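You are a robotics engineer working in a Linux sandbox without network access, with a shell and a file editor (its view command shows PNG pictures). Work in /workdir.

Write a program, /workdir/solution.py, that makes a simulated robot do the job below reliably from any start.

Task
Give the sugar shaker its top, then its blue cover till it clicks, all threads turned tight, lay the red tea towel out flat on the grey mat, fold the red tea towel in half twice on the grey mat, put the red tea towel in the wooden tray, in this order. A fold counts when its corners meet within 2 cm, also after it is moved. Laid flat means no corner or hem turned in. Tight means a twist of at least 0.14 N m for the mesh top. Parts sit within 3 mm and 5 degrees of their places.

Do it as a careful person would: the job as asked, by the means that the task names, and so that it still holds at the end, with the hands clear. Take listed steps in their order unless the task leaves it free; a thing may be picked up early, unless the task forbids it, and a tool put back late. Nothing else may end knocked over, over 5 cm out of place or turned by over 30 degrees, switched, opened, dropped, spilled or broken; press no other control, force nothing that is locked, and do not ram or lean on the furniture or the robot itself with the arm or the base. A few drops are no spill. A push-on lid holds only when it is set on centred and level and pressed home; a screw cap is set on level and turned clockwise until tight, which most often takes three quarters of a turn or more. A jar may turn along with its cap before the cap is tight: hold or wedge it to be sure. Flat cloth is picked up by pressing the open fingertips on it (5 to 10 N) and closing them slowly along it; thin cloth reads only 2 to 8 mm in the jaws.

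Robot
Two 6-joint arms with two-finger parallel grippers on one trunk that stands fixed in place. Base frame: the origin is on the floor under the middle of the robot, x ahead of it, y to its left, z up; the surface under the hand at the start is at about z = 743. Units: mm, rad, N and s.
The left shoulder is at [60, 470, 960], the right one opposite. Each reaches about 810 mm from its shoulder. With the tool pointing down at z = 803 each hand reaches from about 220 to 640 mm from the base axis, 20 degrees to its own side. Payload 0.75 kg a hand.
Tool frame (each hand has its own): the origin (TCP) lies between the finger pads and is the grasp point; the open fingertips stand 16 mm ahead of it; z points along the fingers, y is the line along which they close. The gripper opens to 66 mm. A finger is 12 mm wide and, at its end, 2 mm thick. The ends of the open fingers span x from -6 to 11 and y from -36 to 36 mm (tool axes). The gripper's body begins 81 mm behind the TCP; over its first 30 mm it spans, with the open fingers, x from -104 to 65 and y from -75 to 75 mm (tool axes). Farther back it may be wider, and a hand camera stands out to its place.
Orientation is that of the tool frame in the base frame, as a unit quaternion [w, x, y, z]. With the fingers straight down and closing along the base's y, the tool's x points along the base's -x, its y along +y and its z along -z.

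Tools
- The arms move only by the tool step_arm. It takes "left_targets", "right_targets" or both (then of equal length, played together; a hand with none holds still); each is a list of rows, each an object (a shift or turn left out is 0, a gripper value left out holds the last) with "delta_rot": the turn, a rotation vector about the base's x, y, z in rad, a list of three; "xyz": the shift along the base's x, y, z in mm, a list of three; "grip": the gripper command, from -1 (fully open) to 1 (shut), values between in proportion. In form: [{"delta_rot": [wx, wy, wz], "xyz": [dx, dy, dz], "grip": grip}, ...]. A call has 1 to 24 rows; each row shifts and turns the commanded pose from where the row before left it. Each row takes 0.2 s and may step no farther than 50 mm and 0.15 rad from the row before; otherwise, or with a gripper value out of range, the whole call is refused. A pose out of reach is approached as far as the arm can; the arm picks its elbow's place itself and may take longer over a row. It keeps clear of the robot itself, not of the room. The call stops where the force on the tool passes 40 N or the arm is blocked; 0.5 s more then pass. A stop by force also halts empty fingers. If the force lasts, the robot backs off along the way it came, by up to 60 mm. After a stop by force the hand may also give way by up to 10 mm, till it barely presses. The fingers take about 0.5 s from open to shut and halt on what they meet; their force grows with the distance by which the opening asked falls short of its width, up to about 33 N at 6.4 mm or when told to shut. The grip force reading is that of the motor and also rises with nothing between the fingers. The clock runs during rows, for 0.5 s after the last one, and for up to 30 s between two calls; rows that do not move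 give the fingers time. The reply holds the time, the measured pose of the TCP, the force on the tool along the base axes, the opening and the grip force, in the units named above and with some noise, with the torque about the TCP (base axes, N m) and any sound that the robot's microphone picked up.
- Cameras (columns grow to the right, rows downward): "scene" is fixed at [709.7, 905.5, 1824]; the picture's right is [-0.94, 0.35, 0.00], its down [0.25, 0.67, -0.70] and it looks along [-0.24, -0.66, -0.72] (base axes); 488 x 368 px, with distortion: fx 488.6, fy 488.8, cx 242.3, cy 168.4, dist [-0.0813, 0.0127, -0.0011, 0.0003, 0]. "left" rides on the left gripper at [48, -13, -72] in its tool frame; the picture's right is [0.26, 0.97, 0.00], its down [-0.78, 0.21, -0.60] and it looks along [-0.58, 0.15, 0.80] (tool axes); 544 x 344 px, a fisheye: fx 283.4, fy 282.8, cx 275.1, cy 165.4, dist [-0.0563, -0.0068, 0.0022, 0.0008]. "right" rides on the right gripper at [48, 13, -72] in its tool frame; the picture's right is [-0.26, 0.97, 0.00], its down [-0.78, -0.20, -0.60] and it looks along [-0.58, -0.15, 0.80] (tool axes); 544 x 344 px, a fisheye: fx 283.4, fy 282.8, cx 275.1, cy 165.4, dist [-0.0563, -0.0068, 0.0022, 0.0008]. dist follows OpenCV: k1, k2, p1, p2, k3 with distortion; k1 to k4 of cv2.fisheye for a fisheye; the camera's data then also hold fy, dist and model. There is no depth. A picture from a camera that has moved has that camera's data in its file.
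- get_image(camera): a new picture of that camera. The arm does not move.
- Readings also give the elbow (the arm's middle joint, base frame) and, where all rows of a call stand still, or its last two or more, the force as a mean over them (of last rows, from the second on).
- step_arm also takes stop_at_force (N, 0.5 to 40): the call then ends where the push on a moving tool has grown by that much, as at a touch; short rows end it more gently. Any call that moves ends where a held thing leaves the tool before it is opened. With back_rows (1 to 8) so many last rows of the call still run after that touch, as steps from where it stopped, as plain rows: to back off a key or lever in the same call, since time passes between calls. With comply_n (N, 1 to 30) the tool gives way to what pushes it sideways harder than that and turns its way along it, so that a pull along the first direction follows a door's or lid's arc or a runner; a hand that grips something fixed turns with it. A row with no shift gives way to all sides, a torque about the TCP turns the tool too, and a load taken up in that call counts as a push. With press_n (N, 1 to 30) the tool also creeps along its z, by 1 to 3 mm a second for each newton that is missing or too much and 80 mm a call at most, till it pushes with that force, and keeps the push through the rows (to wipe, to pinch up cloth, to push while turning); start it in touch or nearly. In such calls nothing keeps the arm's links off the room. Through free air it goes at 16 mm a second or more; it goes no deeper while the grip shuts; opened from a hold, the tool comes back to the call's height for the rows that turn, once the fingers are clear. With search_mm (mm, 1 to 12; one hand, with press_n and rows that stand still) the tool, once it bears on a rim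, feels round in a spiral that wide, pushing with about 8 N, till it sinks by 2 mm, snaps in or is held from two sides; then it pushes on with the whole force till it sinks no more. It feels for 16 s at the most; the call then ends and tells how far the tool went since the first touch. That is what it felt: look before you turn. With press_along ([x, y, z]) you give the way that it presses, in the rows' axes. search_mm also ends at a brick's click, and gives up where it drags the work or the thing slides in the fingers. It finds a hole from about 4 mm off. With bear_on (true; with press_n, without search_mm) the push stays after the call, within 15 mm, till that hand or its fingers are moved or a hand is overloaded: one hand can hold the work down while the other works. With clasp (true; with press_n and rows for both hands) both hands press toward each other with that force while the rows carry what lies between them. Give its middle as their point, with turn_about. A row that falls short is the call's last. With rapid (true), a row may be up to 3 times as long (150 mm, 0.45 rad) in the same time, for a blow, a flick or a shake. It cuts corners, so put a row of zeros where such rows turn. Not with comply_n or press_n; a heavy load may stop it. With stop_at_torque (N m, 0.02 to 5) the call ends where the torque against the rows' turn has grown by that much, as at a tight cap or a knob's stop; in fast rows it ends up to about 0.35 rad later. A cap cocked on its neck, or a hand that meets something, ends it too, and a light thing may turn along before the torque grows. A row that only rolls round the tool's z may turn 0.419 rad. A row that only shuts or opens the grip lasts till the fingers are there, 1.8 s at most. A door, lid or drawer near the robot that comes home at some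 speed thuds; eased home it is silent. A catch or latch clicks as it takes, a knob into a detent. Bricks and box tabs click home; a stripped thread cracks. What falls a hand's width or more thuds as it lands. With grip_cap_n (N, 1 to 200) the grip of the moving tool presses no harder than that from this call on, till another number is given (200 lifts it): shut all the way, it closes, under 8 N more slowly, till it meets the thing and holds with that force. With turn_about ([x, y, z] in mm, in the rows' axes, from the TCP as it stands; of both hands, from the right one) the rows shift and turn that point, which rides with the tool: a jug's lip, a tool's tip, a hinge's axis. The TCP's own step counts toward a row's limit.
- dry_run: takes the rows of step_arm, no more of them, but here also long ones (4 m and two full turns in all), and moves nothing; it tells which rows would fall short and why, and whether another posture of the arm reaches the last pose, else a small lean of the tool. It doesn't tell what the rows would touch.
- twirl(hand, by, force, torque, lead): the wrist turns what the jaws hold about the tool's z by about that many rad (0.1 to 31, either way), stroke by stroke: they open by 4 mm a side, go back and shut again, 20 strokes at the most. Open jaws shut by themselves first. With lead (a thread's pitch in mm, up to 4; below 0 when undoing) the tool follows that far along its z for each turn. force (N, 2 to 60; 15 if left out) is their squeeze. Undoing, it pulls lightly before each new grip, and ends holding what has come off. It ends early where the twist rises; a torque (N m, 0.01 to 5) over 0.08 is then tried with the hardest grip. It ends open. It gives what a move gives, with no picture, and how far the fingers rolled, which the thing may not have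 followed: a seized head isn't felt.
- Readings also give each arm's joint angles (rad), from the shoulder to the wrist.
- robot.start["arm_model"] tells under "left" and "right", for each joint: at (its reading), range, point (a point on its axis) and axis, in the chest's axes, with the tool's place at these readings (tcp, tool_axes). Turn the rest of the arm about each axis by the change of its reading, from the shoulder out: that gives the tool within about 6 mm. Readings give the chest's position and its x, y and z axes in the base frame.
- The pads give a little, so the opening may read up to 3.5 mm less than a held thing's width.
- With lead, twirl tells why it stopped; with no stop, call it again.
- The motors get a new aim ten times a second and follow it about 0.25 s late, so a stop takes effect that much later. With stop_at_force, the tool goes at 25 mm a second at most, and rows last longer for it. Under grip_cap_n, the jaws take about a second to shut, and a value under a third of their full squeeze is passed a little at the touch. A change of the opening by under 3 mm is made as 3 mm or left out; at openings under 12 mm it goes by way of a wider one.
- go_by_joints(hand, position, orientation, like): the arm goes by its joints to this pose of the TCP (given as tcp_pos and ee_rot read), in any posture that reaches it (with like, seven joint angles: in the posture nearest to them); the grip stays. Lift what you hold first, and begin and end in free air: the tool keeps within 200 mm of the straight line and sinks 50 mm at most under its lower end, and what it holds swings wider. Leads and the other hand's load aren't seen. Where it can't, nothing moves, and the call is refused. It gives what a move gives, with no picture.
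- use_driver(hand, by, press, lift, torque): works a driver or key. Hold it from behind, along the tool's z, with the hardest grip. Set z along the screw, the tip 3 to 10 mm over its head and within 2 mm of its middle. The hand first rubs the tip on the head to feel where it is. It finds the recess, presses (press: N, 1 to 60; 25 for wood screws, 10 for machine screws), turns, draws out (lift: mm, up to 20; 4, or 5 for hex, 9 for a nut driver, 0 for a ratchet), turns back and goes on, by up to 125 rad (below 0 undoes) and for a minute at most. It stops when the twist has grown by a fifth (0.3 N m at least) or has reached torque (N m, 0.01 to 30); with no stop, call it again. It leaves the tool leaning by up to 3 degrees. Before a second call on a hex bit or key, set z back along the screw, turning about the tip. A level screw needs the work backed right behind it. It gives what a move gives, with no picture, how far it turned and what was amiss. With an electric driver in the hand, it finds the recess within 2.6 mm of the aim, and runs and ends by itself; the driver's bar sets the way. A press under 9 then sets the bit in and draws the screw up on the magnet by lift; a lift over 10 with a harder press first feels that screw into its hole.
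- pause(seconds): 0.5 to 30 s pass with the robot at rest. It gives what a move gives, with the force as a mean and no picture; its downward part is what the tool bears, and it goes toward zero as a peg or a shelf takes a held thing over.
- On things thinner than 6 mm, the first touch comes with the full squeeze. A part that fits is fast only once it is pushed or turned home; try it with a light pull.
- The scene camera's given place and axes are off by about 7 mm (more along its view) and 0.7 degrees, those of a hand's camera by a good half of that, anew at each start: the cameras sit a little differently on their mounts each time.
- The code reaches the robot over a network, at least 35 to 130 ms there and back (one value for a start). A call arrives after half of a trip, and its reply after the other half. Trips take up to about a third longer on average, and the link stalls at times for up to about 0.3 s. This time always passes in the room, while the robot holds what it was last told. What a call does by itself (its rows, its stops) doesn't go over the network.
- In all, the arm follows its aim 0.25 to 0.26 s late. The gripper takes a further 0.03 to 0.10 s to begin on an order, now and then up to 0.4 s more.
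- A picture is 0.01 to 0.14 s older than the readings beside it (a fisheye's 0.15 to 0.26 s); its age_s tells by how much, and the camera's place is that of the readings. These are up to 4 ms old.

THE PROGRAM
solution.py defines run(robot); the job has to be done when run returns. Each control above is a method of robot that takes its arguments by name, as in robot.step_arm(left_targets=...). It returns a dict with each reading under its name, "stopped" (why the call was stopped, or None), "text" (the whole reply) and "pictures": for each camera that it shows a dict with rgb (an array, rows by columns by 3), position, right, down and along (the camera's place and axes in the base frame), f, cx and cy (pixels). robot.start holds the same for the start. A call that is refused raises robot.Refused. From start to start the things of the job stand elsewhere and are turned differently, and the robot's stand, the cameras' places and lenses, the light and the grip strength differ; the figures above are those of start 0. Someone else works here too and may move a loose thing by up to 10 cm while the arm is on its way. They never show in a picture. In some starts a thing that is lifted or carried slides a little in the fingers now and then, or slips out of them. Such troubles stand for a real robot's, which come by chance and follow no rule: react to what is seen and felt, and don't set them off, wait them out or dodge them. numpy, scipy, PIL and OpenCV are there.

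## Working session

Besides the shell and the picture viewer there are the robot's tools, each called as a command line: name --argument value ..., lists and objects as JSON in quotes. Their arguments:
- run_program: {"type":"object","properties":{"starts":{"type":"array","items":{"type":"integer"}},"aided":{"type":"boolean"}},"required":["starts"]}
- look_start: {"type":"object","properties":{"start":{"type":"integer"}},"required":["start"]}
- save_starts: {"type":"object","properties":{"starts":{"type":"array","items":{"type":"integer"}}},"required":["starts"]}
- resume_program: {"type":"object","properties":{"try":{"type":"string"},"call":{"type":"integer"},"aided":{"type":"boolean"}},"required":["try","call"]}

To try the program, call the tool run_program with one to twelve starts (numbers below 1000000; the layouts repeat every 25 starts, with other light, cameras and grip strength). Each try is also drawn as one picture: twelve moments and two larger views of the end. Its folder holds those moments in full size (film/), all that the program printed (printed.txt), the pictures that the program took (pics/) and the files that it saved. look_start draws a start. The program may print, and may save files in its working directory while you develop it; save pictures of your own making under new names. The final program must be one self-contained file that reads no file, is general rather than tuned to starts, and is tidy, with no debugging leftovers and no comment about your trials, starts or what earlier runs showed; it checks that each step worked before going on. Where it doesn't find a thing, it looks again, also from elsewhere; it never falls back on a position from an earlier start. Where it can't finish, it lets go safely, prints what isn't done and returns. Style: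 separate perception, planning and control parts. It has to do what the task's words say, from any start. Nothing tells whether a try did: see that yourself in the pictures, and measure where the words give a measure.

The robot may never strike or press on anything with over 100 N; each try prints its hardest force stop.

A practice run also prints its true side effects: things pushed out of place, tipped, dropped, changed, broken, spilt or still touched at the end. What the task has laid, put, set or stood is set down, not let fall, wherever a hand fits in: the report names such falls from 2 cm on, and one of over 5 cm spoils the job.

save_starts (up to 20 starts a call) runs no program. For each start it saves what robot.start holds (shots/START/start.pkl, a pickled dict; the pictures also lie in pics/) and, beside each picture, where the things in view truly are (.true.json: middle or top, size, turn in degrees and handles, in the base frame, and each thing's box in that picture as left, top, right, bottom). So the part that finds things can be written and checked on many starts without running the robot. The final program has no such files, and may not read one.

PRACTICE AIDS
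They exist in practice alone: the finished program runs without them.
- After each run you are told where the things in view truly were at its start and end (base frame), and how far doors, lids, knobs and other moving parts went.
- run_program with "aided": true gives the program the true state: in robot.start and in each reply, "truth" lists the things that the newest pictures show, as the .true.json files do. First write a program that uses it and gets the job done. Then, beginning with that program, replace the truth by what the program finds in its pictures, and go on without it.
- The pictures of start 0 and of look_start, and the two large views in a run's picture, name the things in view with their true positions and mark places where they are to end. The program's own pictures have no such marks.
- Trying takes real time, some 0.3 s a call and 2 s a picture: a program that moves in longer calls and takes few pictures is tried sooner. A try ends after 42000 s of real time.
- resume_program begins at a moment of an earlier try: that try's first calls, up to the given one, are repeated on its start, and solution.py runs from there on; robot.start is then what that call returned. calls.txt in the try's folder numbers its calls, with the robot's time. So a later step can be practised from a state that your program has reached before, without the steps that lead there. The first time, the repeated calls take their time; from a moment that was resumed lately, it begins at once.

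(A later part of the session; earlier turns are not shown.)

```bash
cd /workdir && cat src/60_setup.py src/65_shaker.py src/90_run.py
```

```text
# ======================================================================================
# Planning: getting ready
# ======================================================================================

TRAVEL_Z = 960.0


def rest_pose(hand):
    return tool_pose([340.0, SIDE[hand] * 600.0, 1020.0], SIDE[hand] * 0.3)


def viewing_pose(rig, hand, eye, target, azimuth):
    """The tool pose that puts its camera at the eye, aimed at the target, with the fingers toward the azimuth."""
    along = unit(np.asarray(target, float) - eye)
    right = unit(np.cross(level_direction(azimuth), along))
    camera = frame(eye, np.array([right, np.cross(along, right), along]).T)
    return camera @ inverse(rig.calibration.seats[hand])


def facing(hand, tip, lean, inward=np.pi / 2):
    """A pose in which the hand points from its own side toward the other hand's."""
    return tip_pose(tip, tool_pose(np.zeros(3), -SIDE[hand] * inward, lean))


def nearest_hand(rig, point):
    return min(HANDS, key=lambda hand: rig.arms[hand].distance(point))


def overlooking(rig, hand, target, height, swing=0.0, ahead=0.3):
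    """A pose for a picture of a place on the table; the camera aims past it by a share of its height."""
    arm = rig.arms[hand]
    azimuth = arm.bearing(target) + swing
    target = at_height(target, MAT_Z)
    for setback in (0.35, 0.6, 0.9, 1.3):
        eye = target + height * (UP - setback * level_direction(azimuth))
        pose = viewing_pose(rig, hand, eye, target + ahead * height * level_direction(azimuth), azimuth)
        if arm.reaches(pose):
            break
    return pose


def look_down(rig, targets, height, swing=0.0, ahead=0.3):
    """Pictures from above of one place for each hand."""
    rig.move({hand: overlooking(rig, hand, target, height, swing, ahead) for hand, target in targets.items()},
             grip=OPEN, rest=3)
    return [rig.look(hand) for hand in targets]


def look_twice(rig, hand, target, height):
    """Two pictures of one place that make up for what the fingers hide."""
    return [look_down(rig, {hand: target}, height, swing, ahead)[0] for swing, ahead in ((-0.4, 0.1), (0.4, 0.4))]


def rise(rig, hands, z=TRAVEL_Z - 40):
    """Lifts hands to a height, drawing them back where the reach asks, and unwinds their wrists."""
    lifts = {}
    for hand in hands:
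        arm = rig.arms[hand]
        lift = shifted(arm.pose, UP * max(z - arm.position[2], 0))
        while arm.chain.solve(lift, arm.joints)[1] > 0.5 and arm.distance(lift[:3, 3]) > 500:
            lift = shifted(lift, -15 * level_direction(arm.bearing(lift[:3, 3])))
        lifts[hand] = lift
    if any(pose_gap(lifts[hand], rig.arms[hand].pose)[0] > 5 for hand in hands):
        rig.move(lifts, speed=200.0)
    for hand in hands:
        if abs(rig.arms[hand].joints[5]) > 1.6 and abs(rig.arms[hand].joints[3]) < 0.8:
            rig.roll(hand, -rig.arms[hand].joints[5])


def retire(rig, hands):
    """Lifts hands and takes them out to their sides, in the usual posture."""
    hands = [hand for hand in hands if pose_gap(rig.arms[hand].pose, rest_pose(hand))[0] > 25]
    if hands:
        rise(rig, hands)
        rig.move({hand: rest_pose(hand) for hand in hands}, speed=240.0)
    for hand in hands:
        if abs(rig.arms[hand].joints[3]) > 1.5 or pose_gap(rig.arms[hand].pose, rest_pose(hand))[1] > 0.3:
            rig.untangle(hand, rest_pose(hand))


def calibrate(rig):
    """Finds the mat and calibrates the arms and cameras on it."""
    calibration = rig.calibration
    retire(rig, HANDS)
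    shots = [rig.shot("scene")]
    calibration.mat = find_mat([shots[0][1]])
    if calibration.mat is None:
        rig.move({hand: tool_pose([330.0, SIDE[hand] * 260.0, 1080.0], -SIDE[hand] * 1.1) for hand in HANDS}, rest=2)
        calibration.mat = find_mat([rig.shot(hand)[1] for hand in HANDS])
    if calibration.mat is None:
        raise Failure("the grey mat was not found")
    centre = at_height(calibration.mat, MAT_Z)
    stations = [(0, 330, 330, 0.0), (-170, 290, 250, 0.5), (-220, 170, 330, 0.0), (-150, 170, 210, -0.5),
                (-70, 210, 320, -0.6), (-40, 240, 200, 0.0), (20, 300, 250, 0.4)]
    for x, y, z, twist in stations:
        goals = {}
        for hand in HANDS:
            eye = centre + [x, SIDE[hand] * (y + 20), z]
            target = centre + [0.2 * x, 0.2 * SIDE[hand] * y, 0]
            goals[hand] = viewing_pose(rig, hand, eye, target, heading(target - eye) + SIDE[hand] * twist)
        rig.move(goals, speed=240.0, rest=3)
        shots += [rig.shot(hand) for hand in HANDS]
    agreeing = np.array(calibration.fit(shots))
    if min(np.median(agreeing[1::2]), np.median(agreeing[2::2])) < 20:
        raise Failure("the hand cameras could not be calibrated on the mat")


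# ======================================================================================
# Planning: finding and moving the shaker's parts
# ======================================================================================

def carrying_height(part):
    """Low, yet so high that a part that slips falls clear of the fingers and is not dragged over."""
    return max(30.0, part.grip_depth + 15) * UP


def foot_at(rig, part, point):
    """The place of the part's foot when it stands at this point of the table or the mat."""
    local = carry(inverse(mat_frame(rig.calibration.mat)), at_height(point, 0))
    return at_height(point, part.level + (MAT_Z if np.all(np.abs(local[:2]) < MAT_SIZE / 2 + 10) else TABLE_Z))


def search_targets(rig, parts, hints):
    """Where to look for a part: the hints, what the scene camera suggests, then the rest of the table."""
    yield from hints
    retire(rig, HANDS)
    scene = rig.look("scene")
    for pair in zip(*(spot_part([scene], part, TABLE_AREA)[:2] for part in (TOP if parts[0] is CAN else parts[0], parts[0]))):
        yield from pair
    for x, y in itertools.product((660.0, 420.0), (-300.0, 300.0, -100.0, 100.0, -500.0, 500.0)):
        yield np.array([x, y, TABLE_Z])


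def find_part(rig, parts, hints):
    """Looks for one of the parts; gives which it is and the place of its foot."""
    searched = []
    for target in search_targets(rig, parts, hints):
        if any(length((target - done)[:2]) < 90 for done in searched):
            continue
        for _ in range(2):
            hand = nearest_hand(rig, target)
            if rig.arms[hand].distance(target) > 830:
                break
            searched.append(target)
            retire(rig, [other(hand)])
            rise(rig, [hand], 890.0)
            match = match_parts([look_down(rig, {hand: target}, 270.0, swing)[0] for swing in (-0.25, 0.25)], parts, target)
            if match is None:
                break
            part, target, sure = match
            if sure:
                return part, foot_at(rig, part, target)
    raise Failure(f"the {parts[0].name} was not found")


def measure_part(cameras, part, foot, spread=(4, 4, 1.5)):
    pose, score = fit_part(cameras, part, foot, spread)
    if score < GOOD_FIT:
        raise Failure(f"the {part.name} is not where it was")
    return pose


def grasp_pose(part, foot, axes):
    """The fingers on both sides of a part, their ends its grip depth below its top."""
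    axes = axes[:3, :3]
    pad, lowest = axes @ [min(5.0, 0.5 + 15 * abs(axes[2, 0])), 0.0, 9.0], (axes @ [10.0, 0.0, 15.5])[2]
    return frame(at_height(foot - pad, foot[2] + part.height - part.grip_depth - lowest), axes)


def holds_part(arm):
    return 50.0 < arm.opening < 58.0


def seat_in_hand(rig, hand, part, seat):
    """The place of a held part's foot in the tool's frame, measured anew, and its tilt."""
    if not holds_part(rig.arms[hand]):
        raise Failure(f"the {part.name} slipped out of the fingers")
    camera, tool = rig.look(hand, hide_arms=False), rig.arms[hand].pose
    pose = measure_part([camera], part, carry(tool, seat), (4, 4, 5, 0.04, 0.04))
    return carry(inverse(tool), pose[:3, 3]), np.arccos(pose[2, 2])


def close_on_part(rig, hand, part, foot, axes):
    """Centres the open fingers on the part between them and shuts them; gives its foot in the tool's frame."""
    arm = rig.arms[hand]
    foot = at_height(measure_part([rig.look(hand)], part, foot)[:3, 3], foot[2])
    if pose_gap(arm.pose, grasp_pose(part, foot, axes))[0] > 2.0:
        rig.settle({hand: grasp_pose(part, foot, axes)}, tolerance=2.0, speed=50.0)
    seat = carry(inverse(arm.pose), foot) * [1, 0, 1]
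    rig.hold_still([hand], [SHUT, None])
    if not holds_part(arm):
        raise Failure(f"the fingers missed the {part.name}")
    return seat


def grip_part(rig, hand, part, foot, axes, roll=0.0):
    """Takes hold of a part after close looks; gives the place of its foot in the tool's frame."""
    back = -axes[:3, 2]
    clear = part.grip_depth / back[2]
    rig.move({hand: shifted(grasp_pose(part, foot, axes), (clear + 70) * back)}, grip=OPEN, speed=240.0)
    if roll:
        rig.roll(hand, roll)
        axes = axes[:3, :3] @ turn(roll * UP)
    rig.move({hand: shifted(grasp_pose(part, foot, axes), (clear + 14) * back)}, speed=120.0, rest=3)
    foot = at_height(measure_part([rig.look(hand)], part, foot)[:3, 3], foot[2])
    pose = grasp_pose(part, foot, axes)
    rig.settle({hand: shifted(pose, (clear + 8) * back)}, speed=60.0)
    rig.move({hand: pose}, speed=60.0, rest=2)
    if pose_gap(rig.arms[hand].pose, pose)[0] > 7:
        raise Failure(f"the fingers did not get round the {part.name}")
    return close_on_part(rig, hand, part, foot, axes)


def holding(axes, seat, foot):
    """The pose with these axes that brings a held part's foot to a place."""
    return frame(foot - axes[:3, :3] @ seat, axes[:3, :3])


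def carry_part(rig, hand, part, route, **options):
    rig.move({hand: route}, **options)
    if not holds_part(rig.arms[hand]):
        raise Failure(f"the {part.name} slipped out of the fingers")


def release_part(rig, hand, part):
    arm = rig.arms[hand]
    rig.hold_still([hand], [OPEN])
    back = -arm.pose[:3, 2]
    rig.move({hand: shifted(arm.pose, (part.grip_depth / back[2] + 20) * back)}, speed=100.0, rest=2)


def set_down(rig, hand, part, seat, foot):
    axes = rig.arms[hand].pose
    rig.move({hand: holding(axes, seat, foot + 8 * UP)}, speed=80.0, rest=1)
    rig.move({hand: holding(axes, seat, foot - 1.5 * UP)}, speed=40.0, rest=2)
    release_part(rig, hand, part)


def carrying_route(rig, arm, part, foot, goal):
    """Three places, round what lies beside the mat, and the tool's axes at them, with the least lean that reaches them all."""
    near, far = sorted((foot, goal), key=lambda place: place[0])
    mat = rig.calibration.mat
    corner = np.array([min(far[0], mat[0] + 160), mat[1] + SIDE[arm.hand] * 205, max(near[2], far[2])])
    if (far[1] - corner[1]) * (near[1] - corner[1]) > 0:
        corner = (near + far) / 2
    for lean in np.arange(0.0, 1.15, 0.05):
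        ends = [arm.bearing(near) + SIDE[arm.hand] * 0.7 * (lean > 0.5), arm.bearing(far)]
        route = [(place, tool_pose(np.zeros(3), azimuth, lean))
                 for place, azimuth in zip((near, corner, far), np.linspace(*ends, 3))]
        if all(arm.reaches(shifted(grasp_pose(part, *station), z * UP)) for station in route for z in (0, 45)):
            return route if near is foot else route[::-1]
    raise Failure(f"the {part.name} is out of reach")


def move_part(rig, part, foot, goal):
    """Carries a part low over the table and sets it down."""
    hand = nearest_hand(rig, max((foot, goal), key=lambda place: abs(place[1])))
    arm = rig.arms[hand]
    retire(rig, [other(hand)])
    rise(rig, [hand], 890.0)
    first, *route = carrying_route(rig, arm, part, foot, goal)
    seat = grip_part(rig, hand, part, *first)
    carry_part(rig, hand, part, shifted(arm.pose, carrying_height(part)), speed=100.0)
    carry_part(rig, hand, part, [holding(axes, seat, place + carrying_height(part)) for place, axes in route], speed=150.0, rest=3)
    set_down(rig, hand, part, seat_in_hand(rig, hand, part, seat)[0], goal)


def put_back(rig):
    """Lowers what a hand still holds onto whatever is under it, lets go and lifts the hands."""
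    for arm in sorted(rig.arms.values(), key=lambda arm: (holds_part(arm), -arm.pose[2, 2])):
        if holds_part(arm) and not holds_part(rig.arms[other(arm.hand)]):
            for _ in range(3):
                before = arm.position[2]
                rig.hold_still([arm.hand], [None] * 12, press_n=5.0, press_along=[0.0, 0.0, -1.0])
                if before - arm.position[2] < 4:
                    break
            rig.move({arm.hand: arm.pose})
        if arm.opening < FULL_OPENING - 3:
            rig.hold_still([arm.hand], [OPEN])
        if arm.position[2] < 890:
            rig.move({arm.hand: shifted(arm.pose, -60 * arm.pose[:3, 2])}, speed=100.0)
    rise(rig, HANDS, 900.0)


def stand_up(rig, cover, angle):
    """Stands the fallen shaker on the mat, or lays it there if the hand cannot get behind it; gives the place."""
    middle = cover - 38 * level_direction(angle)
    arm = rig.arms[nearest_hand(rig, middle)]
    hand, goal = arm.hand, staging_place(rig, arm.hand)
    start = tool_pose(middle, angle, -0.45)
    route = [tool_pose(goal + 53 * UP, arm.bearing(goal), lean) for lean in (-0.45, np.pi / 2 - 0.45)]
    if not all(arm.reaches(shifted(start, shift)) for shift in (np.zeros(3), -75 * start[:3, 2])):
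        azimuth = min(angle, angle + np.pi, key=lambda azimuth: abs(wrap(azimuth - arm.bearing(middle))))
        start = arm.leaned(middle - 8 * UP, tool_pose(middle, azimuth))
        route = [tip_pose(goal + 20 * UP, turn((arm.bearing(goal) + 0.6 - azimuth) * UP) @ start[:3, :3])]
    retire(rig, [other(hand)])
    rig.move({hand: [arm.leaned(middle + 110 * UP, axes) for axes in (upright(arm, middle), start)]}, grip=OPEN)
    rig.settle({hand: shifted(start, -55 * start[:3, 2])}, speed=100.0)
    rig.move({hand: start}, speed=60.0, rest=1)
    rig.hold_still([hand], [SHUT, None])
    for poses in (shifted(arm.pose, 45 * UP), [shifted(pose, 30 * UP) for pose in route], shifted(route[-1], 5 * UP)):
        carry_part(rig, hand, CAN, poses, speed=100.0)
    put_back(rig)
    return goal


def rescue_shaker(rig):
    """Lets go, and stands the covered shaker up again if it has fallen over near a hand."""
    put_back(rig)
    for target in [arm.position for arm in rig.arms.values() if abs(arm.position[1]) < 560]:
        for _ in range(5):
            cameras = look_twice(rig, nearest_hand(rig, target), target, 270.0)
            fallen = None if match_parts(cameras, [COVER_ON_TOP], target) else spot_fallen_shaker(cameras)
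            if fallen is None:
                break
            target = stand_up(rig, *fallen)


def persist(rig, step, tries, recover=put_back):
    """Runs a step, which is told how many tries have failed, until it works; a picture that defies measuring fails it too."""
    for count in range(tries):
        try:
            return step(count)
        except (Failure, ValueError, cv2.error) as failure:
            print("Setback:", failure)
            with contextlib.suppress(Failure):
                recover(rig)
            if count == tries - 1:
                raise Failure(failure) from failure


def fetch_part(rig, parts, goal, hints=()):
    """Finds one of the parts and stands it at the goal; gives which it is, its foot and where it was found."""
    found, hints = [], list(hints)

    def step(count):
        if count:
            hints[:0] = [arm.position for arm in rig.arms.values() if abs(arm.position[1]) < 560] + found[-1:]
        part, foot = find_part(rig, parts, hints)
        found.append(foot)
        if length((foot - goal)[:2]) > 12:
            move_part(rig, part, foot, foot_at(rig, part, goal))
            foot = foot_at(rig, part, goal)
        return part, foot, found[0]

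    return persist(rig, step, 5, rescue_shaker if COVER_ON_TOP in parts else put_back)


# ======================================================================================
# Planning: assembling the shaker
# ======================================================================================

WOUND_BACK = -2.75
TIGHT_TORQUE = 0.3
SCREWING_LIFT = 48.0
DRIFT_PER_NEWTON = 0.38


def work_place(rig):
    """A place on the mat that both hands reach from straight above."""
    return np.array([rig.calibration.mat[0] - MAT_SIZE[0] / 2 + 55, 0.0, MAT_Z])


def staging_place(rig, hand):
    mat = rig.calibration.mat
    return np.array([work_place(rig)[0] + 50, np.clip(SIDE[hand] * 150, mat[1] - 195, mat[1] + 195), MAT_Z])


def upright(arm, point):
    return tool_pose(np.zeros(3), arm.bearing(point))


def swung(arm, point):
    """The tool's axes after the whole arm has swung to a point, which leaves the wrist's roll as it is."""
    return turn((arm.bearing(point) - arm.bearing(arm.position)) * UP) @ arm.pose[:3, :3]


def return_part(rig, hand, part, seat, foot):
    """Takes a part that is held over the shaker back to where it stood."""
    arm = rig.arms[hand]
    if holds_part(arm):
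        high = MAT_Z + COVER_ON_TOP.level + 40
        places = at_height(carry(arm.pose, seat), high), at_height(foot, high), foot + carrying_height(part)
        rig.move({hand: [holding(swung(arm, place), seat, place) for place in places]}, speed=150.0)


def set_on(rig, hand, part, foot, base, base_foot, roll=0.0):
    """Takes a part from straight above and sets it centred on the base part; gives its foot in the tool's frame."""
    arm = rig.arms[hand]
    seat = grip_part(rig, hand, part, foot, upright(arm, foot), roll)
    axes, mouth = swung(arm, base_foot), base_foot + base.height * UP
    sideways = axes[:3, 1] * np.sign(axes[:3, 1] @ (foot - mouth))
    try:
        carry_part(rig, hand, part, holding(axes, seat, at_height(foot, mouth[2] + 30)), speed=150.0)
        cameras = []
        for side in (1, -1):
            carry_part(rig, hand, part, holding(axes, seat, mouth + 35 * UP + 68 * side * sideways - 8 * axes[:3, 0]),
                       speed=150.0, rest=3)
            cameras.append(rig.look(hand))
            cameras[-1].mask(carry(arm.pose, seat) + [32 * level_direction(angle) + z * UP for angle in np.arange(0, 6.2, 0.4)
                                                      for z in (-3, part.height + 3)])
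        mouth = measure_part(cameras, base, base_foot, (8, 8, 1.5))[:3, 3] + base.height * UP
        carry_part(rig, hand, part, holding(axes, seat, mouth + 25 * UP), speed=120.0, rest=3)
        seat, tilt = seat_in_hand(rig, hand, part, seat)
        if tilt > 0.14 or length(seat[:2]) > 5:
            raise Failure(f"the {part.name} slid in the fingers")
    except Failure:
        return_part(rig, hand, part, seat, foot)
        raise
    rig.settle({hand: holding(axes, seat, mouth + 8 * UP)}, tolerance=1.0, speed=60.0)
    rig.move({hand: holding(axes, seat, mouth - 4 * UP)}, speed=30.0)
    return seat


def steady_can(rig, helper, axis):
    """Takes the lifted can from the side; gives the poses by which the hand can leave again."""
    grip = frame(at_height(axis, MAT_Z + SCREWING_LIFT + 36), facing(helper, np.zeros(3), 1.5)[:3, :3])
    grip = shifted(grip, -4 * grip[:3, 2])
    ready = shifted(grip, -85 * grip[:3, 2])
    away = shifted(ready, [0, SIDE[helper] * 60, 110])
    rig.move({helper: [away, ready]}, grip=OPEN, speed=240.0)
    rig.settle({helper: shifted(grip, -50 * grip[:3, 2])}, tolerance=2.0, speed=100.0)
    rig.move({helper: grip}, speed=80.0)
    rig.hold_still([helper], [SHUT, None])
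    return [ready, away]


def screwing_stroke(rig, hand, seat):
    """Takes a new hold of the top and turns it; gives its foot in the tool's frame and whether it is tight."""
    arm = rig.arms[hand]
    foot, place = carry(arm.pose, seat), arm.position
    rig.hold_still([hand], [OPEN])
    rig.roll(hand, WOUND_BACK - arm.joints[5])
    rig.move({hand: frame(place, arm.pose[:3, :3])}, speed=50.0, rest=2)
    foot = measure_part([rig.look(hand, hide_arms=False)], TOP, foot, (3, 3, 5, 0.04, 0.04))[:3, 3]
    rig.settle({hand: grasp_pose(TOP, foot, upright(arm, foot)[:3, :3] @ turn(WOUND_BACK * UP))}, tolerance=2.0, speed=50.0)
    seat = carry(inverse(arm.pose), foot) * [1, 0, 1]
    rig.hold_still([hand], [SHUT, None])
    if not holds_part(arm):
        raise Failure("the fingers missed the mesh top")
    rig.roll(hand, -2 * WOUND_BACK, 0.15, stop_at_torque=TIGHT_TORQUE / 2)
    for _ in range(40):
        if arm.moment[2] > TIGHT_TORQUE or arm.joints[5] > -WOUND_BACK - 0.1:
            break
        rig.roll(hand, 0.03)
    return seat, arm.moment[2] > TIGHT_TORQUE


def screw_on_top(rig, base, foot, hints):
    """Starts the top on the standing can, lifts both, and turns it tight while the other hand holds the can."""
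    hand, helper = "right", "left"
    arm, staging = rig.arms[hand], staging_place(rig, hand)
    if base is CAN:
        seat = set_on(rig, hand, TOP, fetch_part(rig, [TOP], staging, hints)[1], CAN, foot, WOUND_BACK)
    else:
        retire(rig, [helper])
        seat = grip_part(rig, hand, TOP, foot, upright(arm, foot), WOUND_BACK)
    rig.hold_still([hand], [None] * 3, press_n=6.0)
    rig.roll(hand, -2 * WOUND_BACK, 0.25, press_n=6.0)
    carry_part(rig, hand, TOP, shifted(arm.pose, SCREWING_LIFT * UP), speed=80.0, rest=2)
    way_out = steady_can(rig, helper, carry(arm.pose, seat))
    caught, tight = holds_part(rig.arms[helper]), False
    for _ in range(3 * caught):
        seat, tight = screwing_stroke(rig, hand, seat)
        if tight:
            break
    rig.hold_still([helper], [OPEN])
    rig.move({helper: way_out})
    if not caught:
        return_part(rig, hand, TOP, seat, staging)
    if not tight:
        raise Failure("the mesh top did not screw tight")
    foot = foot_at(rig, TOP_ON_CAN, foot)
    set_down(rig, hand, TOP, seat_in_hand(rig, hand, TOP, seat)[0], foot)
    pose = measure_part([rig.look(hand)], TOP, foot, (4, 4, 5, 0.04, 0.04))
    if pose[2, 3] > foot[2] + 4.5:
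        raise Failure("the mesh top does not sit down on the can")
    return foot_at(rig, TOP_ON_CAN, pose[:3, 3])


def press_till_click(rig, hand, foot):
    """Presses the cover's middle with two fingertips, harder and harder, till it is heard to click."""
    arm, face = rig.arms[hand], foot + COVER.height * UP
    axes, outward = upright(arm, face), level_direction(arm.bearing(face))
    rig.settle({hand: tip_pose(face + 12 * UP, axes)}, grip=grip_for(30.0), speed=80.0)
    rig.move({hand: tip_pose(face - UP, axes)}, speed=40.0)
    for force in (10.0, 15.0, 20.0, 25.0, 30.0):
        rows = [{"xyz": (-DRIFT_PER_NEWTON * 5.0 / 2 * outward).tolist()}] * 2 + [{"xyz": [0.0, 0.0, 0.0]}] * 3
        rig.send({hand: rows}, press_n=force)
        if rig.clicked:
            break
    rig.move({hand: arm.pose})
    rig.move({hand: shifted(arm.pose, 25 * UP)}, speed=80.0)
    rig.hold_still([hand], [OPEN])


def click_on_cover(rig, base, foot):
    hand = "left"
    arm = rig.arms[hand]
    if base is TOP_ON_CAN:
        cover = fetch_part(rig, [COVER], staging_place(rig, hand))[1]
        rig.clicked = False
        seat = set_on(rig, hand, COVER, cover, TOP, foot)
    else:
        retire(rig, [other(hand)])
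        rig.clicked = False
        seat = grip_part(rig, hand, COVER_ON_TOP, foot, upright(arm, foot), 1.2)
    rig.hold_still([hand], [None] * 4, press_n=8.0)
    foot = foot_at(rig, COVER_ON_TOP, carry(arm.pose, seat))
    rig.move({hand: arm.pose})
    release_part(rig, hand, COVER)
    if not rig.clicked:
        foot = measure_part([rig.look(hand)], COVER, foot + UP, (4, 4, 5, 0.04, 0.04))[:3, 3]
        press_till_click(rig, hand, foot)
    if not rig.clicked:
        raise Failure("the blue cover did not click")
    return foot_at(rig, COVER_ON_TOP, foot)


def assemble_shaker(rig):
    """Assembles the shaker on the mat and stands it where its can was found."""
    place = work_place(rig)
    _, can, home = fetch_part(rig, [CAN], place)

    def shaker(parts, foot, count):
        """Its uppermost part and that part's foot; after a setback it is looked for and brought back."""
        return fetch_part(rig, parts, place, [place])[:2] if count else (parts[0], foot)

    try:
        top = persist(rig, lambda count: screw_on_top(rig, *shaker([CAN, TOP_ON_CAN], can, count),
                                                      [staging_place(rig, "right")] * (count > 0) + [home]), 4)
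        persist(rig, lambda count: click_on_cover(rig, *shaker([TOP_ON_CAN, COVER_ON_TOP], top, count)), 4)
    finally:
        fetch_part(rig, [COVER_ON_TOP, TOP_ON_CAN, CAN], home, [place])


# ======================================================================================
# The job
# ======================================================================================

def run(robot):
    rig = Rig(robot)
    steps = [("get ready", lambda: persist(rig, lambda count: calibrate(rig), 2)),
             ("give the sugar shaker its top and its cover", lambda: assemble_shaker(rig)),
             ("lay out and fold the red tea towel and put it in the tray",
              lambda: persist(rig, lambda count: fold_and_store(rig), 12, put_towel_down))]
    try:
        while steps:
            steps[0][1]()
            del steps[0]
        retire(rig, HANDS)
    except Failure as failure:
        print("Stopped:", failure)
    for name, _ in steps:
        print("Not done:", name)
```

```bash
cd /workdir && ls runs/074_start1002/ && cat dev/r3.py && cat runs/074_start1002/printed.txt | head -80
```

```text
cal.pkl
calls.txt
film
film.png
log.txt
looks.pkl
pics
printed.txt
solution.py
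LIMIT = 5000
def state(rig, tag):
    snap(rig, tag, 'scene'); note('>>', tag, brief())
def lay_down(rig, place, azimuth, lean):
    part, foot = find_part(rig, [COVER_ON_TOP], [staging_place(rig, 'right')])
    move_part(rig, part, foot, foot_at(rig, part, place))
    arm = rig.arms['right']; d = level_direction(azimuth)
    p = lambda s, z: arm.leaned(at_height(place, 743 + z) + s * d, tool_pose(np.zeros(3), arm.bearing(place), lean))
    rig.move({'right': [p(0, 150), p(-50, 150)]}, grip=grip_for(20))
    rig.move({'right': [p(-50, 88), p(25, 88), p(25, 170)]}, speed=150, rest=5)
_cp = carry_part
def carry_part(rig, hand, *a, **k):
    snap(rig, 'carry', hand); return _cp(rig, hand, *a, **k)
hook('stand_up'); hook('spot_fallen_shaker', lambda r, *a: f"{r} {brief()}")
def experiment(robot):
    rig = resumed(robot, '070_start1002')
    state(rig, 'start')
    for case in [None, ([480, -200], 2.4, 0), ([470, -180], -2.6, 0), ([640, -300], 0.3, 0), ([700, -300], 1.7, 0), ([420, -60], 0.7, 0), ([700, -330], -2.6, 0)]:
        try:
            if case: lay_down(rig, np.array(case[0], float), *case[1:]); state(rig, 'laid')
            rescue_shaker(rig)
        except Failure as e:
            note('>> FAIL', e)
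            persist(rig, lambda c: rescue_shaker(rig), 3)
        state(rig, 'rescued')
```

```bash
cd /workdir && cat dev/harness.py dev/hooks.py dev/hooks2.py dev/full.py dev/build.sh; sed -n 1,40p runs/074_start1002/log.txt | cut -c1-420
```

```text
# ---------------------------------------------------------------- development harness
import pickle, time, traceback, os, sys
np.set_printoptions(precision=1, suppress=True, linewidth=200)
LOOKS = []
LOGF = open('log.txt', 'w')
STATE = {'truth': None, 'calls': 0, 't': 0.0}
def print(*a): note('>> PRINT', *a)
def note(*a):
    LOGF.write(' '.join(map(str, (f"[{STATE['calls']} {STATE['t']:.0f}s]", *a))) + '\n'); LOGF.flush()
def thing(name):
    return [t for t in STATE['truth'] if t['name'] == name][0]
def brief():
    out = []
    for t in STATE['truth'] or []:
        if t['name'] == 'red tea towel':
            out.append(f"towel own {np.array(t['own_corners']).astype(int).tolist()} top {t['top_z']} open {t['lies_open']}")
        elif t['name'] in ('shaker can', 'mesh top', 'blue cover'):
            out.append(f"{t['name'].split()[1]} {np.array(t['centre']).astype(int).tolist()} y{t['yaw']:.0f} t{t['tilt']}")
    return ' | '.join(out)
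class Spy:
    def __init__(self, robot):
        self._r = robot; self.start = robot.start; self.Refused = robot.Refused
        STATE['truth'] = robot.start.get('truth')
    def __getattr__(self, name):
        f = getattr(self._r, name)
        def call(**kw):
            t0 = time.time()
            r = f(**kw)
            STATE['calls'] += 1; STATE['t'] = r.get('time_s', STATE['t'])
            if r.get('truth'):
                old = {t['name']: t for t in STATE['truth'] or []}; old.update({t['name']: t for t in r['truth']}); STATE['truth'] = list(old.values())
            if name != 'get_image':
                extra = [l for l in r['text'].split('\n') if not l.startswith(('time_s', 'left_', 'right_', 'chest', 'left joints', 'right joints'))]
                opts = {k: v for k, v in kw.items() if not k.endswith('targets')}
                hands = [h for h in HANDS if h + '_targets' in kw or kw.get('hand') == h or name == 'pause']
                note('   .', name, opts or '', [len(kw[k]) for k in kw if k.endswith('targets')], f'{time.time()-t0:.1f}s', *[f"{h[0]} p{r[h+'_tcp_pos']} F{r[h+'_wrist_force']} M{r[h+'_moment']} w{r[h+'_grip_width']} g{r[h+'_grasp_force']}" for h in hands if h+'_tcp_pos' in r], *extra, r['stopped'] and 'STOP:' + r['stopped'] or '')
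            return r
        return call
def caller():
    f = sys._getframe(2)
    while f.f_code.co_name.startswith('<') or f.f_code.co_name in ('look_down', 'look_twice', 'g'): f = f.f_back
    return f.f_code.co_name
_look = Rig.look
def _logged_look(self, name, **kw):
    c = _look(self, name, **kw)
    d = copy.copy(c).__dict__.copy(); d['rgb'] = cv2.imencode('.jpg', c.rgb.astype(np.uint8)[..., ::-1], [1, 96, cv2.IMWRITE_JPEG_SAMPLING_FACTOR, cv2.IMWRITE_JPEG_SAMPLING_FACTOR_444])[1]; d['clear'] = cv2.imencode('.png', (c.clear > 0.5).astype(np.uint8))[1]
    LOOKS.append(dict(name=name, cam=d, truth=STATE['truth'], call=STATE['calls'], tag=STATE.get('tag') or caller(), mat=self.calibration.mat.copy(),
                      poses={h: a.pose for h, a in self.arms.items()}, opening={h: a.opening for h, a in self.arms.items()}))
    note('look', len(LOOKS) - 1, name, LOOKS[-1]['tag'], brief())
    return c
Rig.look = _logged_look
def snap(rig, tag, *names):
    STATE['tag'] = tag
    out = [rig.look(n) for n in names]
    STATE['tag'] = ''
    return out
def save_cal(rig):
    c = rig.calibration
    pickle.dump(dict(start={k: v for k, v in rig.robot.start.items() if k != 'pictures'} | {'pictures': {k: dict(v) for k, v in rig.robot.start['pictures'].items()}},
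                     offsets=c.offsets, mounts=c.mounts, mat=c.mat), open('cal.pkl', 'wb'))
    note('cal', c.mat, c.offsets['left'] * 1000, c.offsets['right'] * 1000, c.mounts['left'][:3], c.mounts['right'][:3])
def resumed(robot, folder):
    d = pickle.load(open(f'/workdir/runs/{folder}/cal.pkl', 'rb'))
    robot.start = d['start']; rig = Rig(robot); c = rig.calibration
    c.offsets, c.mounts, c.mat = d['offsets'], d['mounts'], d['mat']
    r = rig.pause()
    for a in rig.arms.values():
        a.force = np.array(r[a.hand + '_wrist_force'])
        _, axes, points = a.chain.links(a.joints)
        a.lead = np.clip(-np.array([0.008, 0.0125, 0.009, 0, 0.02, 0]) * np.r_[np.cross(axes[:3], points[4] - points[:3]) @ a.force / 1000, axes[3:] @ a.moment], -0.025, 0.025)
    save_cal(rig)
    return rig
def run(robot):
    try:
        experiment(Spy(robot))
    except BaseException as e:
        note(traceback.format_exc()); sys.stdout.write('EXC ' + repr(e)[:200] + '\n')
    finally:
        pickle.dump(LOOKS, open('looks.pkl', 'wb'))
def variant():
    import re
    return int(re.search(r'start(\d+)', os.getcwd()).group(1))
RIG = []
def to_cal(points):
    m = thing('grey mat'); true = frame(m['top'], turn(np.radians(m['yaw'] + 90) * UP))
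    return carry(mat_frame(RIG[-1].calibration.mat) @ inverse(true), points)
_init = Rig.__init__
def _kept(self, robot): _init(self, robot); RIG.append(self)
Rig.__init__ = _kept
def corners():
    return to_cal(np.array(thing('red tea towel')['own_corners'], float))
def cs(): return corners().astype(int).tolist()
def hook(name, after=None):
    f = globals()[name]
    def g(*a, **k):
        try:
            r = f(*a, **k)
        except Failure as e:
            note('>> <', name, 'FAILED', e); raise
        note('>> <', name, after(r, *a) if after else '')
        return r
    globals()[name] = g
def grips(rig, look=True):
    if look and STATE['truth']: snap(rig, 'truth', 'scene')
    out = []
    for h, a in rig.arms.items():
        if a.opening < 30:
            d = length(corners() - a.tip) if STATE['truth'] else np.zeros(1)
            out.append(f"{h[0]}:w{a.opening} tip{a.tip.astype(int)} c{d.argmin()}@{d.min():.0f}")
    return ' '.join(out)
def run_number():
    import re
    return int(re.search(r'/(\d+)_[^/]*$', os.getcwd()).group(1))
def tell(rig, tag, *cams):
    snap(rig, tag, *(cams or ('scene',)))
    t = thing('red tea towel')
    note('>>', tag, cs(), 'top', t['top_z'], 'open', t['lies_open'], grips(rig, False))
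def named_corners():
    c = corners(); m = c.mean(0)
    return {(f, h): int(np.argmax((c - m)[:, 0] * (1 if f == 'far' else -1) + (c - m)[:, 1] * SIDE[h])) for f in ('far', 'near') for h in HANDS}
V = open('/workdir/dev/variant').read().split()
def spread4():
    c = corners(); return max(length(a - b) for a in c for b in c).round(1)
def pairs():
    c = corners(); return (c[0] - c[1]).round().tolist(), (c[3] - c[2]).round().tolist()
def sides():
    c = corners(); return length(c - np.roll(c, -1, 0)).round().astype(int).tolist()
def finger_pose(point, axes, opening):
    s = -np.sign(axes[2, 1]) or 1.0
    return frame(np.asarray(point, float) - axes[:3, :3] @ (TIP + [0, s * opening / 2, 0]), axes[:3, :3])
hook("pinch", lambda r, rig, poses, *a: f"{r} aim {[carry(p, TIP).astype(int) for p in poses.values()]} lean {[round(float(np.arccos(-p[2,2])),2) for p in poses.values()]} {grips(rig)}")
hook('catch_lowest_corner', lambda r, rig, *a: f"span {r:.0f} {grips(rig)}")
hook('stretch_diagonal')
hook('lay_by_hem', lambda r, rig, end: end)
def ctext(c): return [(k.tip.round().astype(int).tolist(), round(float(k.bluntness))) for k in c.values()]
def truth_line():
    if not STATE['truth']: return ''
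    t = thing('red tea towel'); return f"TRUE {cs()} {sides()} top {t['top_z']} open {t['lies_open']} spread {spread4()}"
_corners = ClothMap.corners
def _logged_corners(self):
    c = _corners(self)
    place, miss = fit_rectangle(c, TOWEL_SIZE)
    extra = f"miss {miss:.0f} dent {self.dent(place, TOWEL_SIZE):.0f}" if self.share > 0.7 else ''
    note('>> SURVEY', extra, [round(float(k.bluntness)) for k in c.values()], [x.round().tolist() for x in side_lengths(c)], truth_line()); return c
ClothMap.corners = _logged_corners
hook('flaps', lambda r, cam, *a: f"{ {h: round(float(v), 2) for h, v in r[1].items()} }")
hook('smooth_towel', lambda r, *a: 'FLAT' if r else 'gave up')
hook('fold_lengthwise', lambda r, rig, *a: (STATE['truth'] and snap(rig, 'strip', 'scene'), 'STRIP ' + truth_line())[1])
hook('pin_end', lambda r, rig, *a: (STATE['truth'] and snap(rig, 'pin', 'left'), str(rig.arms['left'].tip.round()) + truth_line())[1])
hook('shovel_corner', lambda r, rig, *a: (STATE['truth'] and snap(rig, 'shovel', 'right'), f"w{rig.arms['right'].opening} " + truth_line())[1])
hook('find_tray', lambda r, rig, *a: f"{r[:2, 3]} {np.degrees(heading(r[:3, 0])):.0f}" + (f" true {to_cal(np.array(thing('wooden tray')['centre'], float))[:2]} {thing('wooden tray')['yaw'] + 90:.0f}" if STATE['truth'] else ''))
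hook('check_tray', lambda *a: 'DONE')
hook('put_towel_down')
_note = Rig.note
def _limited(self, reply):
    if STATE['t'] > LIMIT: raise KeyboardInterrupt('time')
    return _note(self, reply)
Rig.note = _limited
hook('stacked_tips', lambda r, *a: f"GAP {length(r[:, None] - r).max():.0f} true {spread4() if STATE['truth'] else ''}")
LIMIT = 1000
_calibrate = calibrate
def calibrate(rig): _calibrate(rig); save_cal(rig)
for _n in ('move_part', 'screw_on_top', 'click_on_cover', 'assemble_shaker'): hook(_n)
hook('screwing_stroke', lambda r, rig, hand, seat: f"{r[1]} j5 {rig.arms[hand].joints[5]:.2f} M {rig.arms[hand].moment[2]}")
exec(open('/workdir/src/90_run.py').read().replace('def run(', 'def experiment('))
#!/bin/bash
cd /workdir
if [ -z "$1" ]; then cat src/*.py > solution.py; else cat src/[0-8]*.py dev/harness.py $(for n in "$@"; do echo dev/$n.py; done) > solution.py; fi
python3 dev/names.py && date
[1 277s]    . pause {'seconds': 0.5} [] 0.6s l p[340.8, 599.3, 1022.7] F[0.6, 1.8, 1.5] M[-0.14, 0.17, -0.01] w65.9 g0.1 r p[435.2, -135.5, 935.4] F[6.3, 4.9, -1.9] M[0.12, -0.09, -0.06] w65.9 g0.0 
[1 277s] cal [440.3 -60.   -0. ] [  10.6    4.5   -0.1  -31.6    6.4 -115.4] [  0.9   0.9  -3.5  -5.7  26.6 -41.5] [-1.8 -2.3 -5.5] [-0.2  0.7 -2.7]
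[2 277s] look 0 scene start can [391, -107, 770] y3 t89 | top [398, -148, 771] y-175 t89 | cover [399, -157, 771] y-170 t89 | towel own [[390, 316, 742], [424, 228, 741], [496, 242, 770], [512, 443, 741]] top 804.0 open 0.26
[2 277s] >> start can [391, -107, 770] y3 t89 | top [398, -148, 771] y-175 t89 | cover [399, -157, 771] y-170 t89 | towel own [[390, 316, 742], [424, 228, 741], [496, 242, 770], [512, 443, 741]] top 804.0 open 0.26
[3 280s]    . step_arm  [10] 1.5s r p[377.8, -155.8, 929.7] F[-6.2, -6.7, -2.4] M[0.04, -0.16, 0.03] w65.9 g0.1 
[4 280s] look 1 right rescue_shaker can [391, -107, 770] y3 t89 | top [398, -148, 771] y-175 t89 | cover [399, -157, 771] y-170 t89 | towel own [[390, 316, 742], [424, 228, 741], [496, 242, 770], [512, 443, 741]] top 804.0 open 0.26
[5 282s]    . step_arm  [10] 1.6s r p[415.7, -175.5, 937.6] F[6.2, 5.8, 0.4] M[-0.09, 0.06, 0.01] w65.9 g0.0 
[6 282s] look 2 right rescue_shaker can [391, -107, 770] y3 t89 | top [398, -148, 771] y-175 t89 | cover [399, -157, 771] y-170 t89 | towel own [[390, 316, 742], [424, 228, 741], [496, 242, 770], [512, 443, 741]] top 804.0 open 0.26
[6 282s] >> < spot_fallen_shaker (array([ 395.6, -156.7,  769. ]), np.float64(4.886921905584122)) can [391, -107, 770] y3 t89 | top [398, -148, 771] y-175 t89 | cover [399, -157, 771] y-170 t89 | towel own [[390, 316, 742], [424, 228, 741], [496, 242, 770], [512, 443, 741]] top 804.0 open 0.26
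[7 294s]    . step_arm  [23] 6.3s r p[393.9, -125.9, 891.0] F[7.3, 5.1, -1.3] M[-0.1, 0.07, 0.12] w65.9 g0.1 
[8 296s]    . step_arm  [6] 1.1s r p[396.3, -142.4, 821.1] F[1.0, 1.1, 2.6] M[-0.05, 0.12, 0.09] w65.9 g0.1 
[9 297s]    . step_arm  [3] 0.7s r p[399.1, -141.8, 818.3] F[-3.1, -2.3, 2.2] M[-0.08, 0.13, 0.07] w65.9 g0.0 
[10 298s]    . step_arm  [3] 0.7s r p[397.6, -142.1, 817.4] F[-1.5, -1.5, 0.2] M[0.0, 0.08, -0.01] w65.9 g0.0 
[11 300s]    . step_arm  [6] 1.0s r p[394.6, -120.5, 766.7] F[-4.3, -3.3, 2.0] M[-0.07, 0.14, 0.1] w65.9 g0.0 
[12 301s]    . step_arm  [2] 1.0s r p[395.1, -119.4, 767.0] F[-4.7, -4.6, 1.8] M[0.01, -0.16, -0.08] w51.8 g33.3 
[13 302s]    . pause {'seconds': 0.5} [] 0.9s l p[340.8, 599.3, 1022.7] F[2.1, 1.2, 1.5] M[-0.16, 0.15, -0.01] w65.9 g0.1 r p[395.1, -119.4, 767.0] F[-4.5, -4.4, 2.5] M[0.02, -0.14, -0.11] w51.8 g33.1 
[14 302s] look 3 right carry can [391, -107, 770] y3 t89 | top [398, -148, 771] y-175 t89 | cover [399, -157, 771] y-170 t89 | towel own [[390, 316, 742], [424, 228, 741], [496, 242, 770], [512, 443, 741]] top 804.0 open 0.26
[15 303s]    . step_arm  [3] 1.3s r p[394.5, -119.0, 807.1] F[-1.6, -0.6, -6.3] M[0.08, -0.1, -0.07] w51.8 g32.9 
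[16 304s]    . pause {'seconds': 0.5} [] 0.9s l p[340.8, 599.3, 1022.7] F[1.3, 1.3, 0.6] M[-0.12, 0.13, 0.0] w65.9 g0.0 r p[394.5, -119.1, 807.2] F[-0.4, -0.1, -6.9] M[0.06, -0.1, -0.09] w51.8 g33.1 
[17 304s] look 4 right carry can [391, -108, 810] y1 t89 | top [398, -148, 811] y-177 t89 | cover [399, -157, 811] y-170 t89 | towel own [[390, 316, 742], [424, 228, 741], [496, 242, 770], [512, 443, 741]] top 804.0 open 0.26
[18 310s]    . step_arm  [24] 7.0s r p[370.7, -147.0, 829.1] F[6.1, 4.9, -5.4] M[-0.1, 0.05, 0.06] w50.4 g28.8 
[19 311s]    . step_arm  [5] 1.4s r p[369.9, -149.5, 826.9] F[4.5, 4.3, -6.7] M[-0.09, 0.12, 0.06] w50.4 g28.5 right hand out of reach, approached as far as the arm can: row 2 (row 2: the arm can't take that pose from this posture; short by 11.0 mm and 0.07 rad) 
[20 312s]    . pause {'seconds': 0.5} [] 1.1s l p[340.8, 599.2, 1022.7] F[1.7, 0.3, 0.2] M[-0.11, 0.21, 0.01] w65.9 g0.1 r p[369.9, -149.7, 826.9] F[5.5, 4.8, -6.8] M[-0.09, 0.1, 0.09] w50.4 g28.6 
[21 312s] look 5 right carry can [361, -157, 817] y63 t31 | top [376, -142, 852] y-113 t31 | cover [380, -139, 860] y3 t31 | towel own [[390, 316, 742], [424, 228, 741], [496, 242, 770], [512, 443, 741]] top 804.0 open 0.26
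[22 313s]    . step_arm  [5] 1.2s r p[369.7, -147.7, 827.8] F[4.2, 3.9, -5.3] M[-0.04, 0.08, 0.08] w50.4 g29.4 right hand out of reach, approached as far as the arm can: row 1 (row 1: the arm can't take that pose from this posture; short by 6.0 mm and 0.087 rad) 
[23 316s]    . step_arm {'press_n': 5.0, 'press_along': [0.0, 0.0, -1.0]} [12] 3.9s r p[374.4, -145.8, 806.8] F[0.0, 0.2, -0.1] M[-0.1, 0.01, -0.04] w50.4 g28.7 
[24 319s]    . step_arm {'press_n': 5.0, 'press_along': [0.0, 0.0, -1.0]} [12] 3.1s r p[375.4, -144.7, 797.3] F[0.9, -0.1, 7.0] M[0.0, -0.09, 0.0] w50.4 g28.6 
[25 322s]    . step_arm {'press_n': 5.0, 'press_along': [0.0, 0.0, -1.0]} [12] 2.8s r p[375.3, -144.6, 797.3] F[-0.9, -0.9, 6.4] M[-0.03, -0.08, 0.03] w50.4 g28.2 
[26 323s]    . step_arm  [1] 0.8s r p[374.4, -146.0, 797.3] F[0.8, -0.2, 3.2] M[0.08, -0.18, -0.02] w50.4 g28.0 
[27 324s]    . step_arm  [1] 0.9s r p[372.2, -145.4, 796.5] F[0.6, 0.9, 0.9] M[0.04, -0.04, 0.04] w65.9 g0.0 
[28 325s]    . step_arm  [3] 0.9s r p[349.8, -174.9, 847.0] F[5.2, 3.3, -4.0] M[0.08, 0.01, 0.02] w65.9 g0.1 
[29 326s]    . step_arm  [2, 2] 0.5s l p[340.8, 599.9, 1021.6] F[-0.8, 0.0, 0.3] M[0.02, -0.03, 0.01] w65.9 g0.1 r p[349.5, -174.9, 849.2] F[4.6, 3.9, -3.5] M[0.02, 0.01, -0.07] w65.9 g0.1 right hand out of reach, approached as far as the arm can: row 1 (row 1: the arm can't take that pose from this posture; short by 27.0 mm and 0.017 rad) 
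[29 326s] >> < stand_up 
[30 326s]    . step_arm  [11] 0.5s r p[349.5, -174.9, 849.3] F[5.1, 3.8, -3.7] M[0.05, -0.03, -0.01] w65.9 g0.1 right hand out of reach, approached as far as the arm can: row 1 (row 1: the arm can't take that pose from this posture; short by 13.0 mm and 0.122 rad) 
[31 326s] look 6 right rescue_shaker can [356, -167, 784] y60 t0 | top [356, -167, 825] y-116 t0 | cover [356, -167, 835] y7 t0 | towel own [[390, 316, 742], [424, 228, 741], [496, 242, 770], [512, 443, 741]] top 804.0 open 0.26
[32 327s]    . step_arm  [11] 0.5s r p[349.7, -174.7, 850.4] F[4.5, 4.0, -4.4] M[0.11, -0.04, 0.0] w65.9 g0.0 right hand out of reach, approached as far as the arm can: row 1 (row 1: the arm can't take that pose from this posture; short by 27.0 mm and 0.07 rad) 
[33 327s] look 7 right rescue_shaker can [356, -167, 784] y60 t0 | top [356, -167, 825] y-116 t0 | cover [356, -167, 835] y7 t0 | towel own [[390, 316, 742], [424, 228, 741], [496, 242, 770], [512, 443, 741]] top 804.0 open 0.26
[34 327s] look 8 scene rescued can [356, -167, 784] y60 t0 | top [356, -167, 825] y-116 t0 | cover [356, -167, 835] y7 t0 | towel own [[390, 316, 742], [424, 228, 741], [496, 242, 770], [512, 443, 741]] top 804.0 open 0.26
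[34 327s] >> rescued can [356, -167, 784] y60 t0 | top [356, -167, 825] y-116 t0 | cover [356, -167, 835] y7 t0 | towel own [[390, 316, 742], [424, 228, 741], [496, 242, 770], [512, 443, 741]] top 804.0 open 0.26
[35 329s]    . step_arm  [2] 0.8s r p[348.0, -175.5, 895.7] F[0.9, -0.1, -4.5] M[0.1, -0.09, 0.02] w65.9 g0.0 
```

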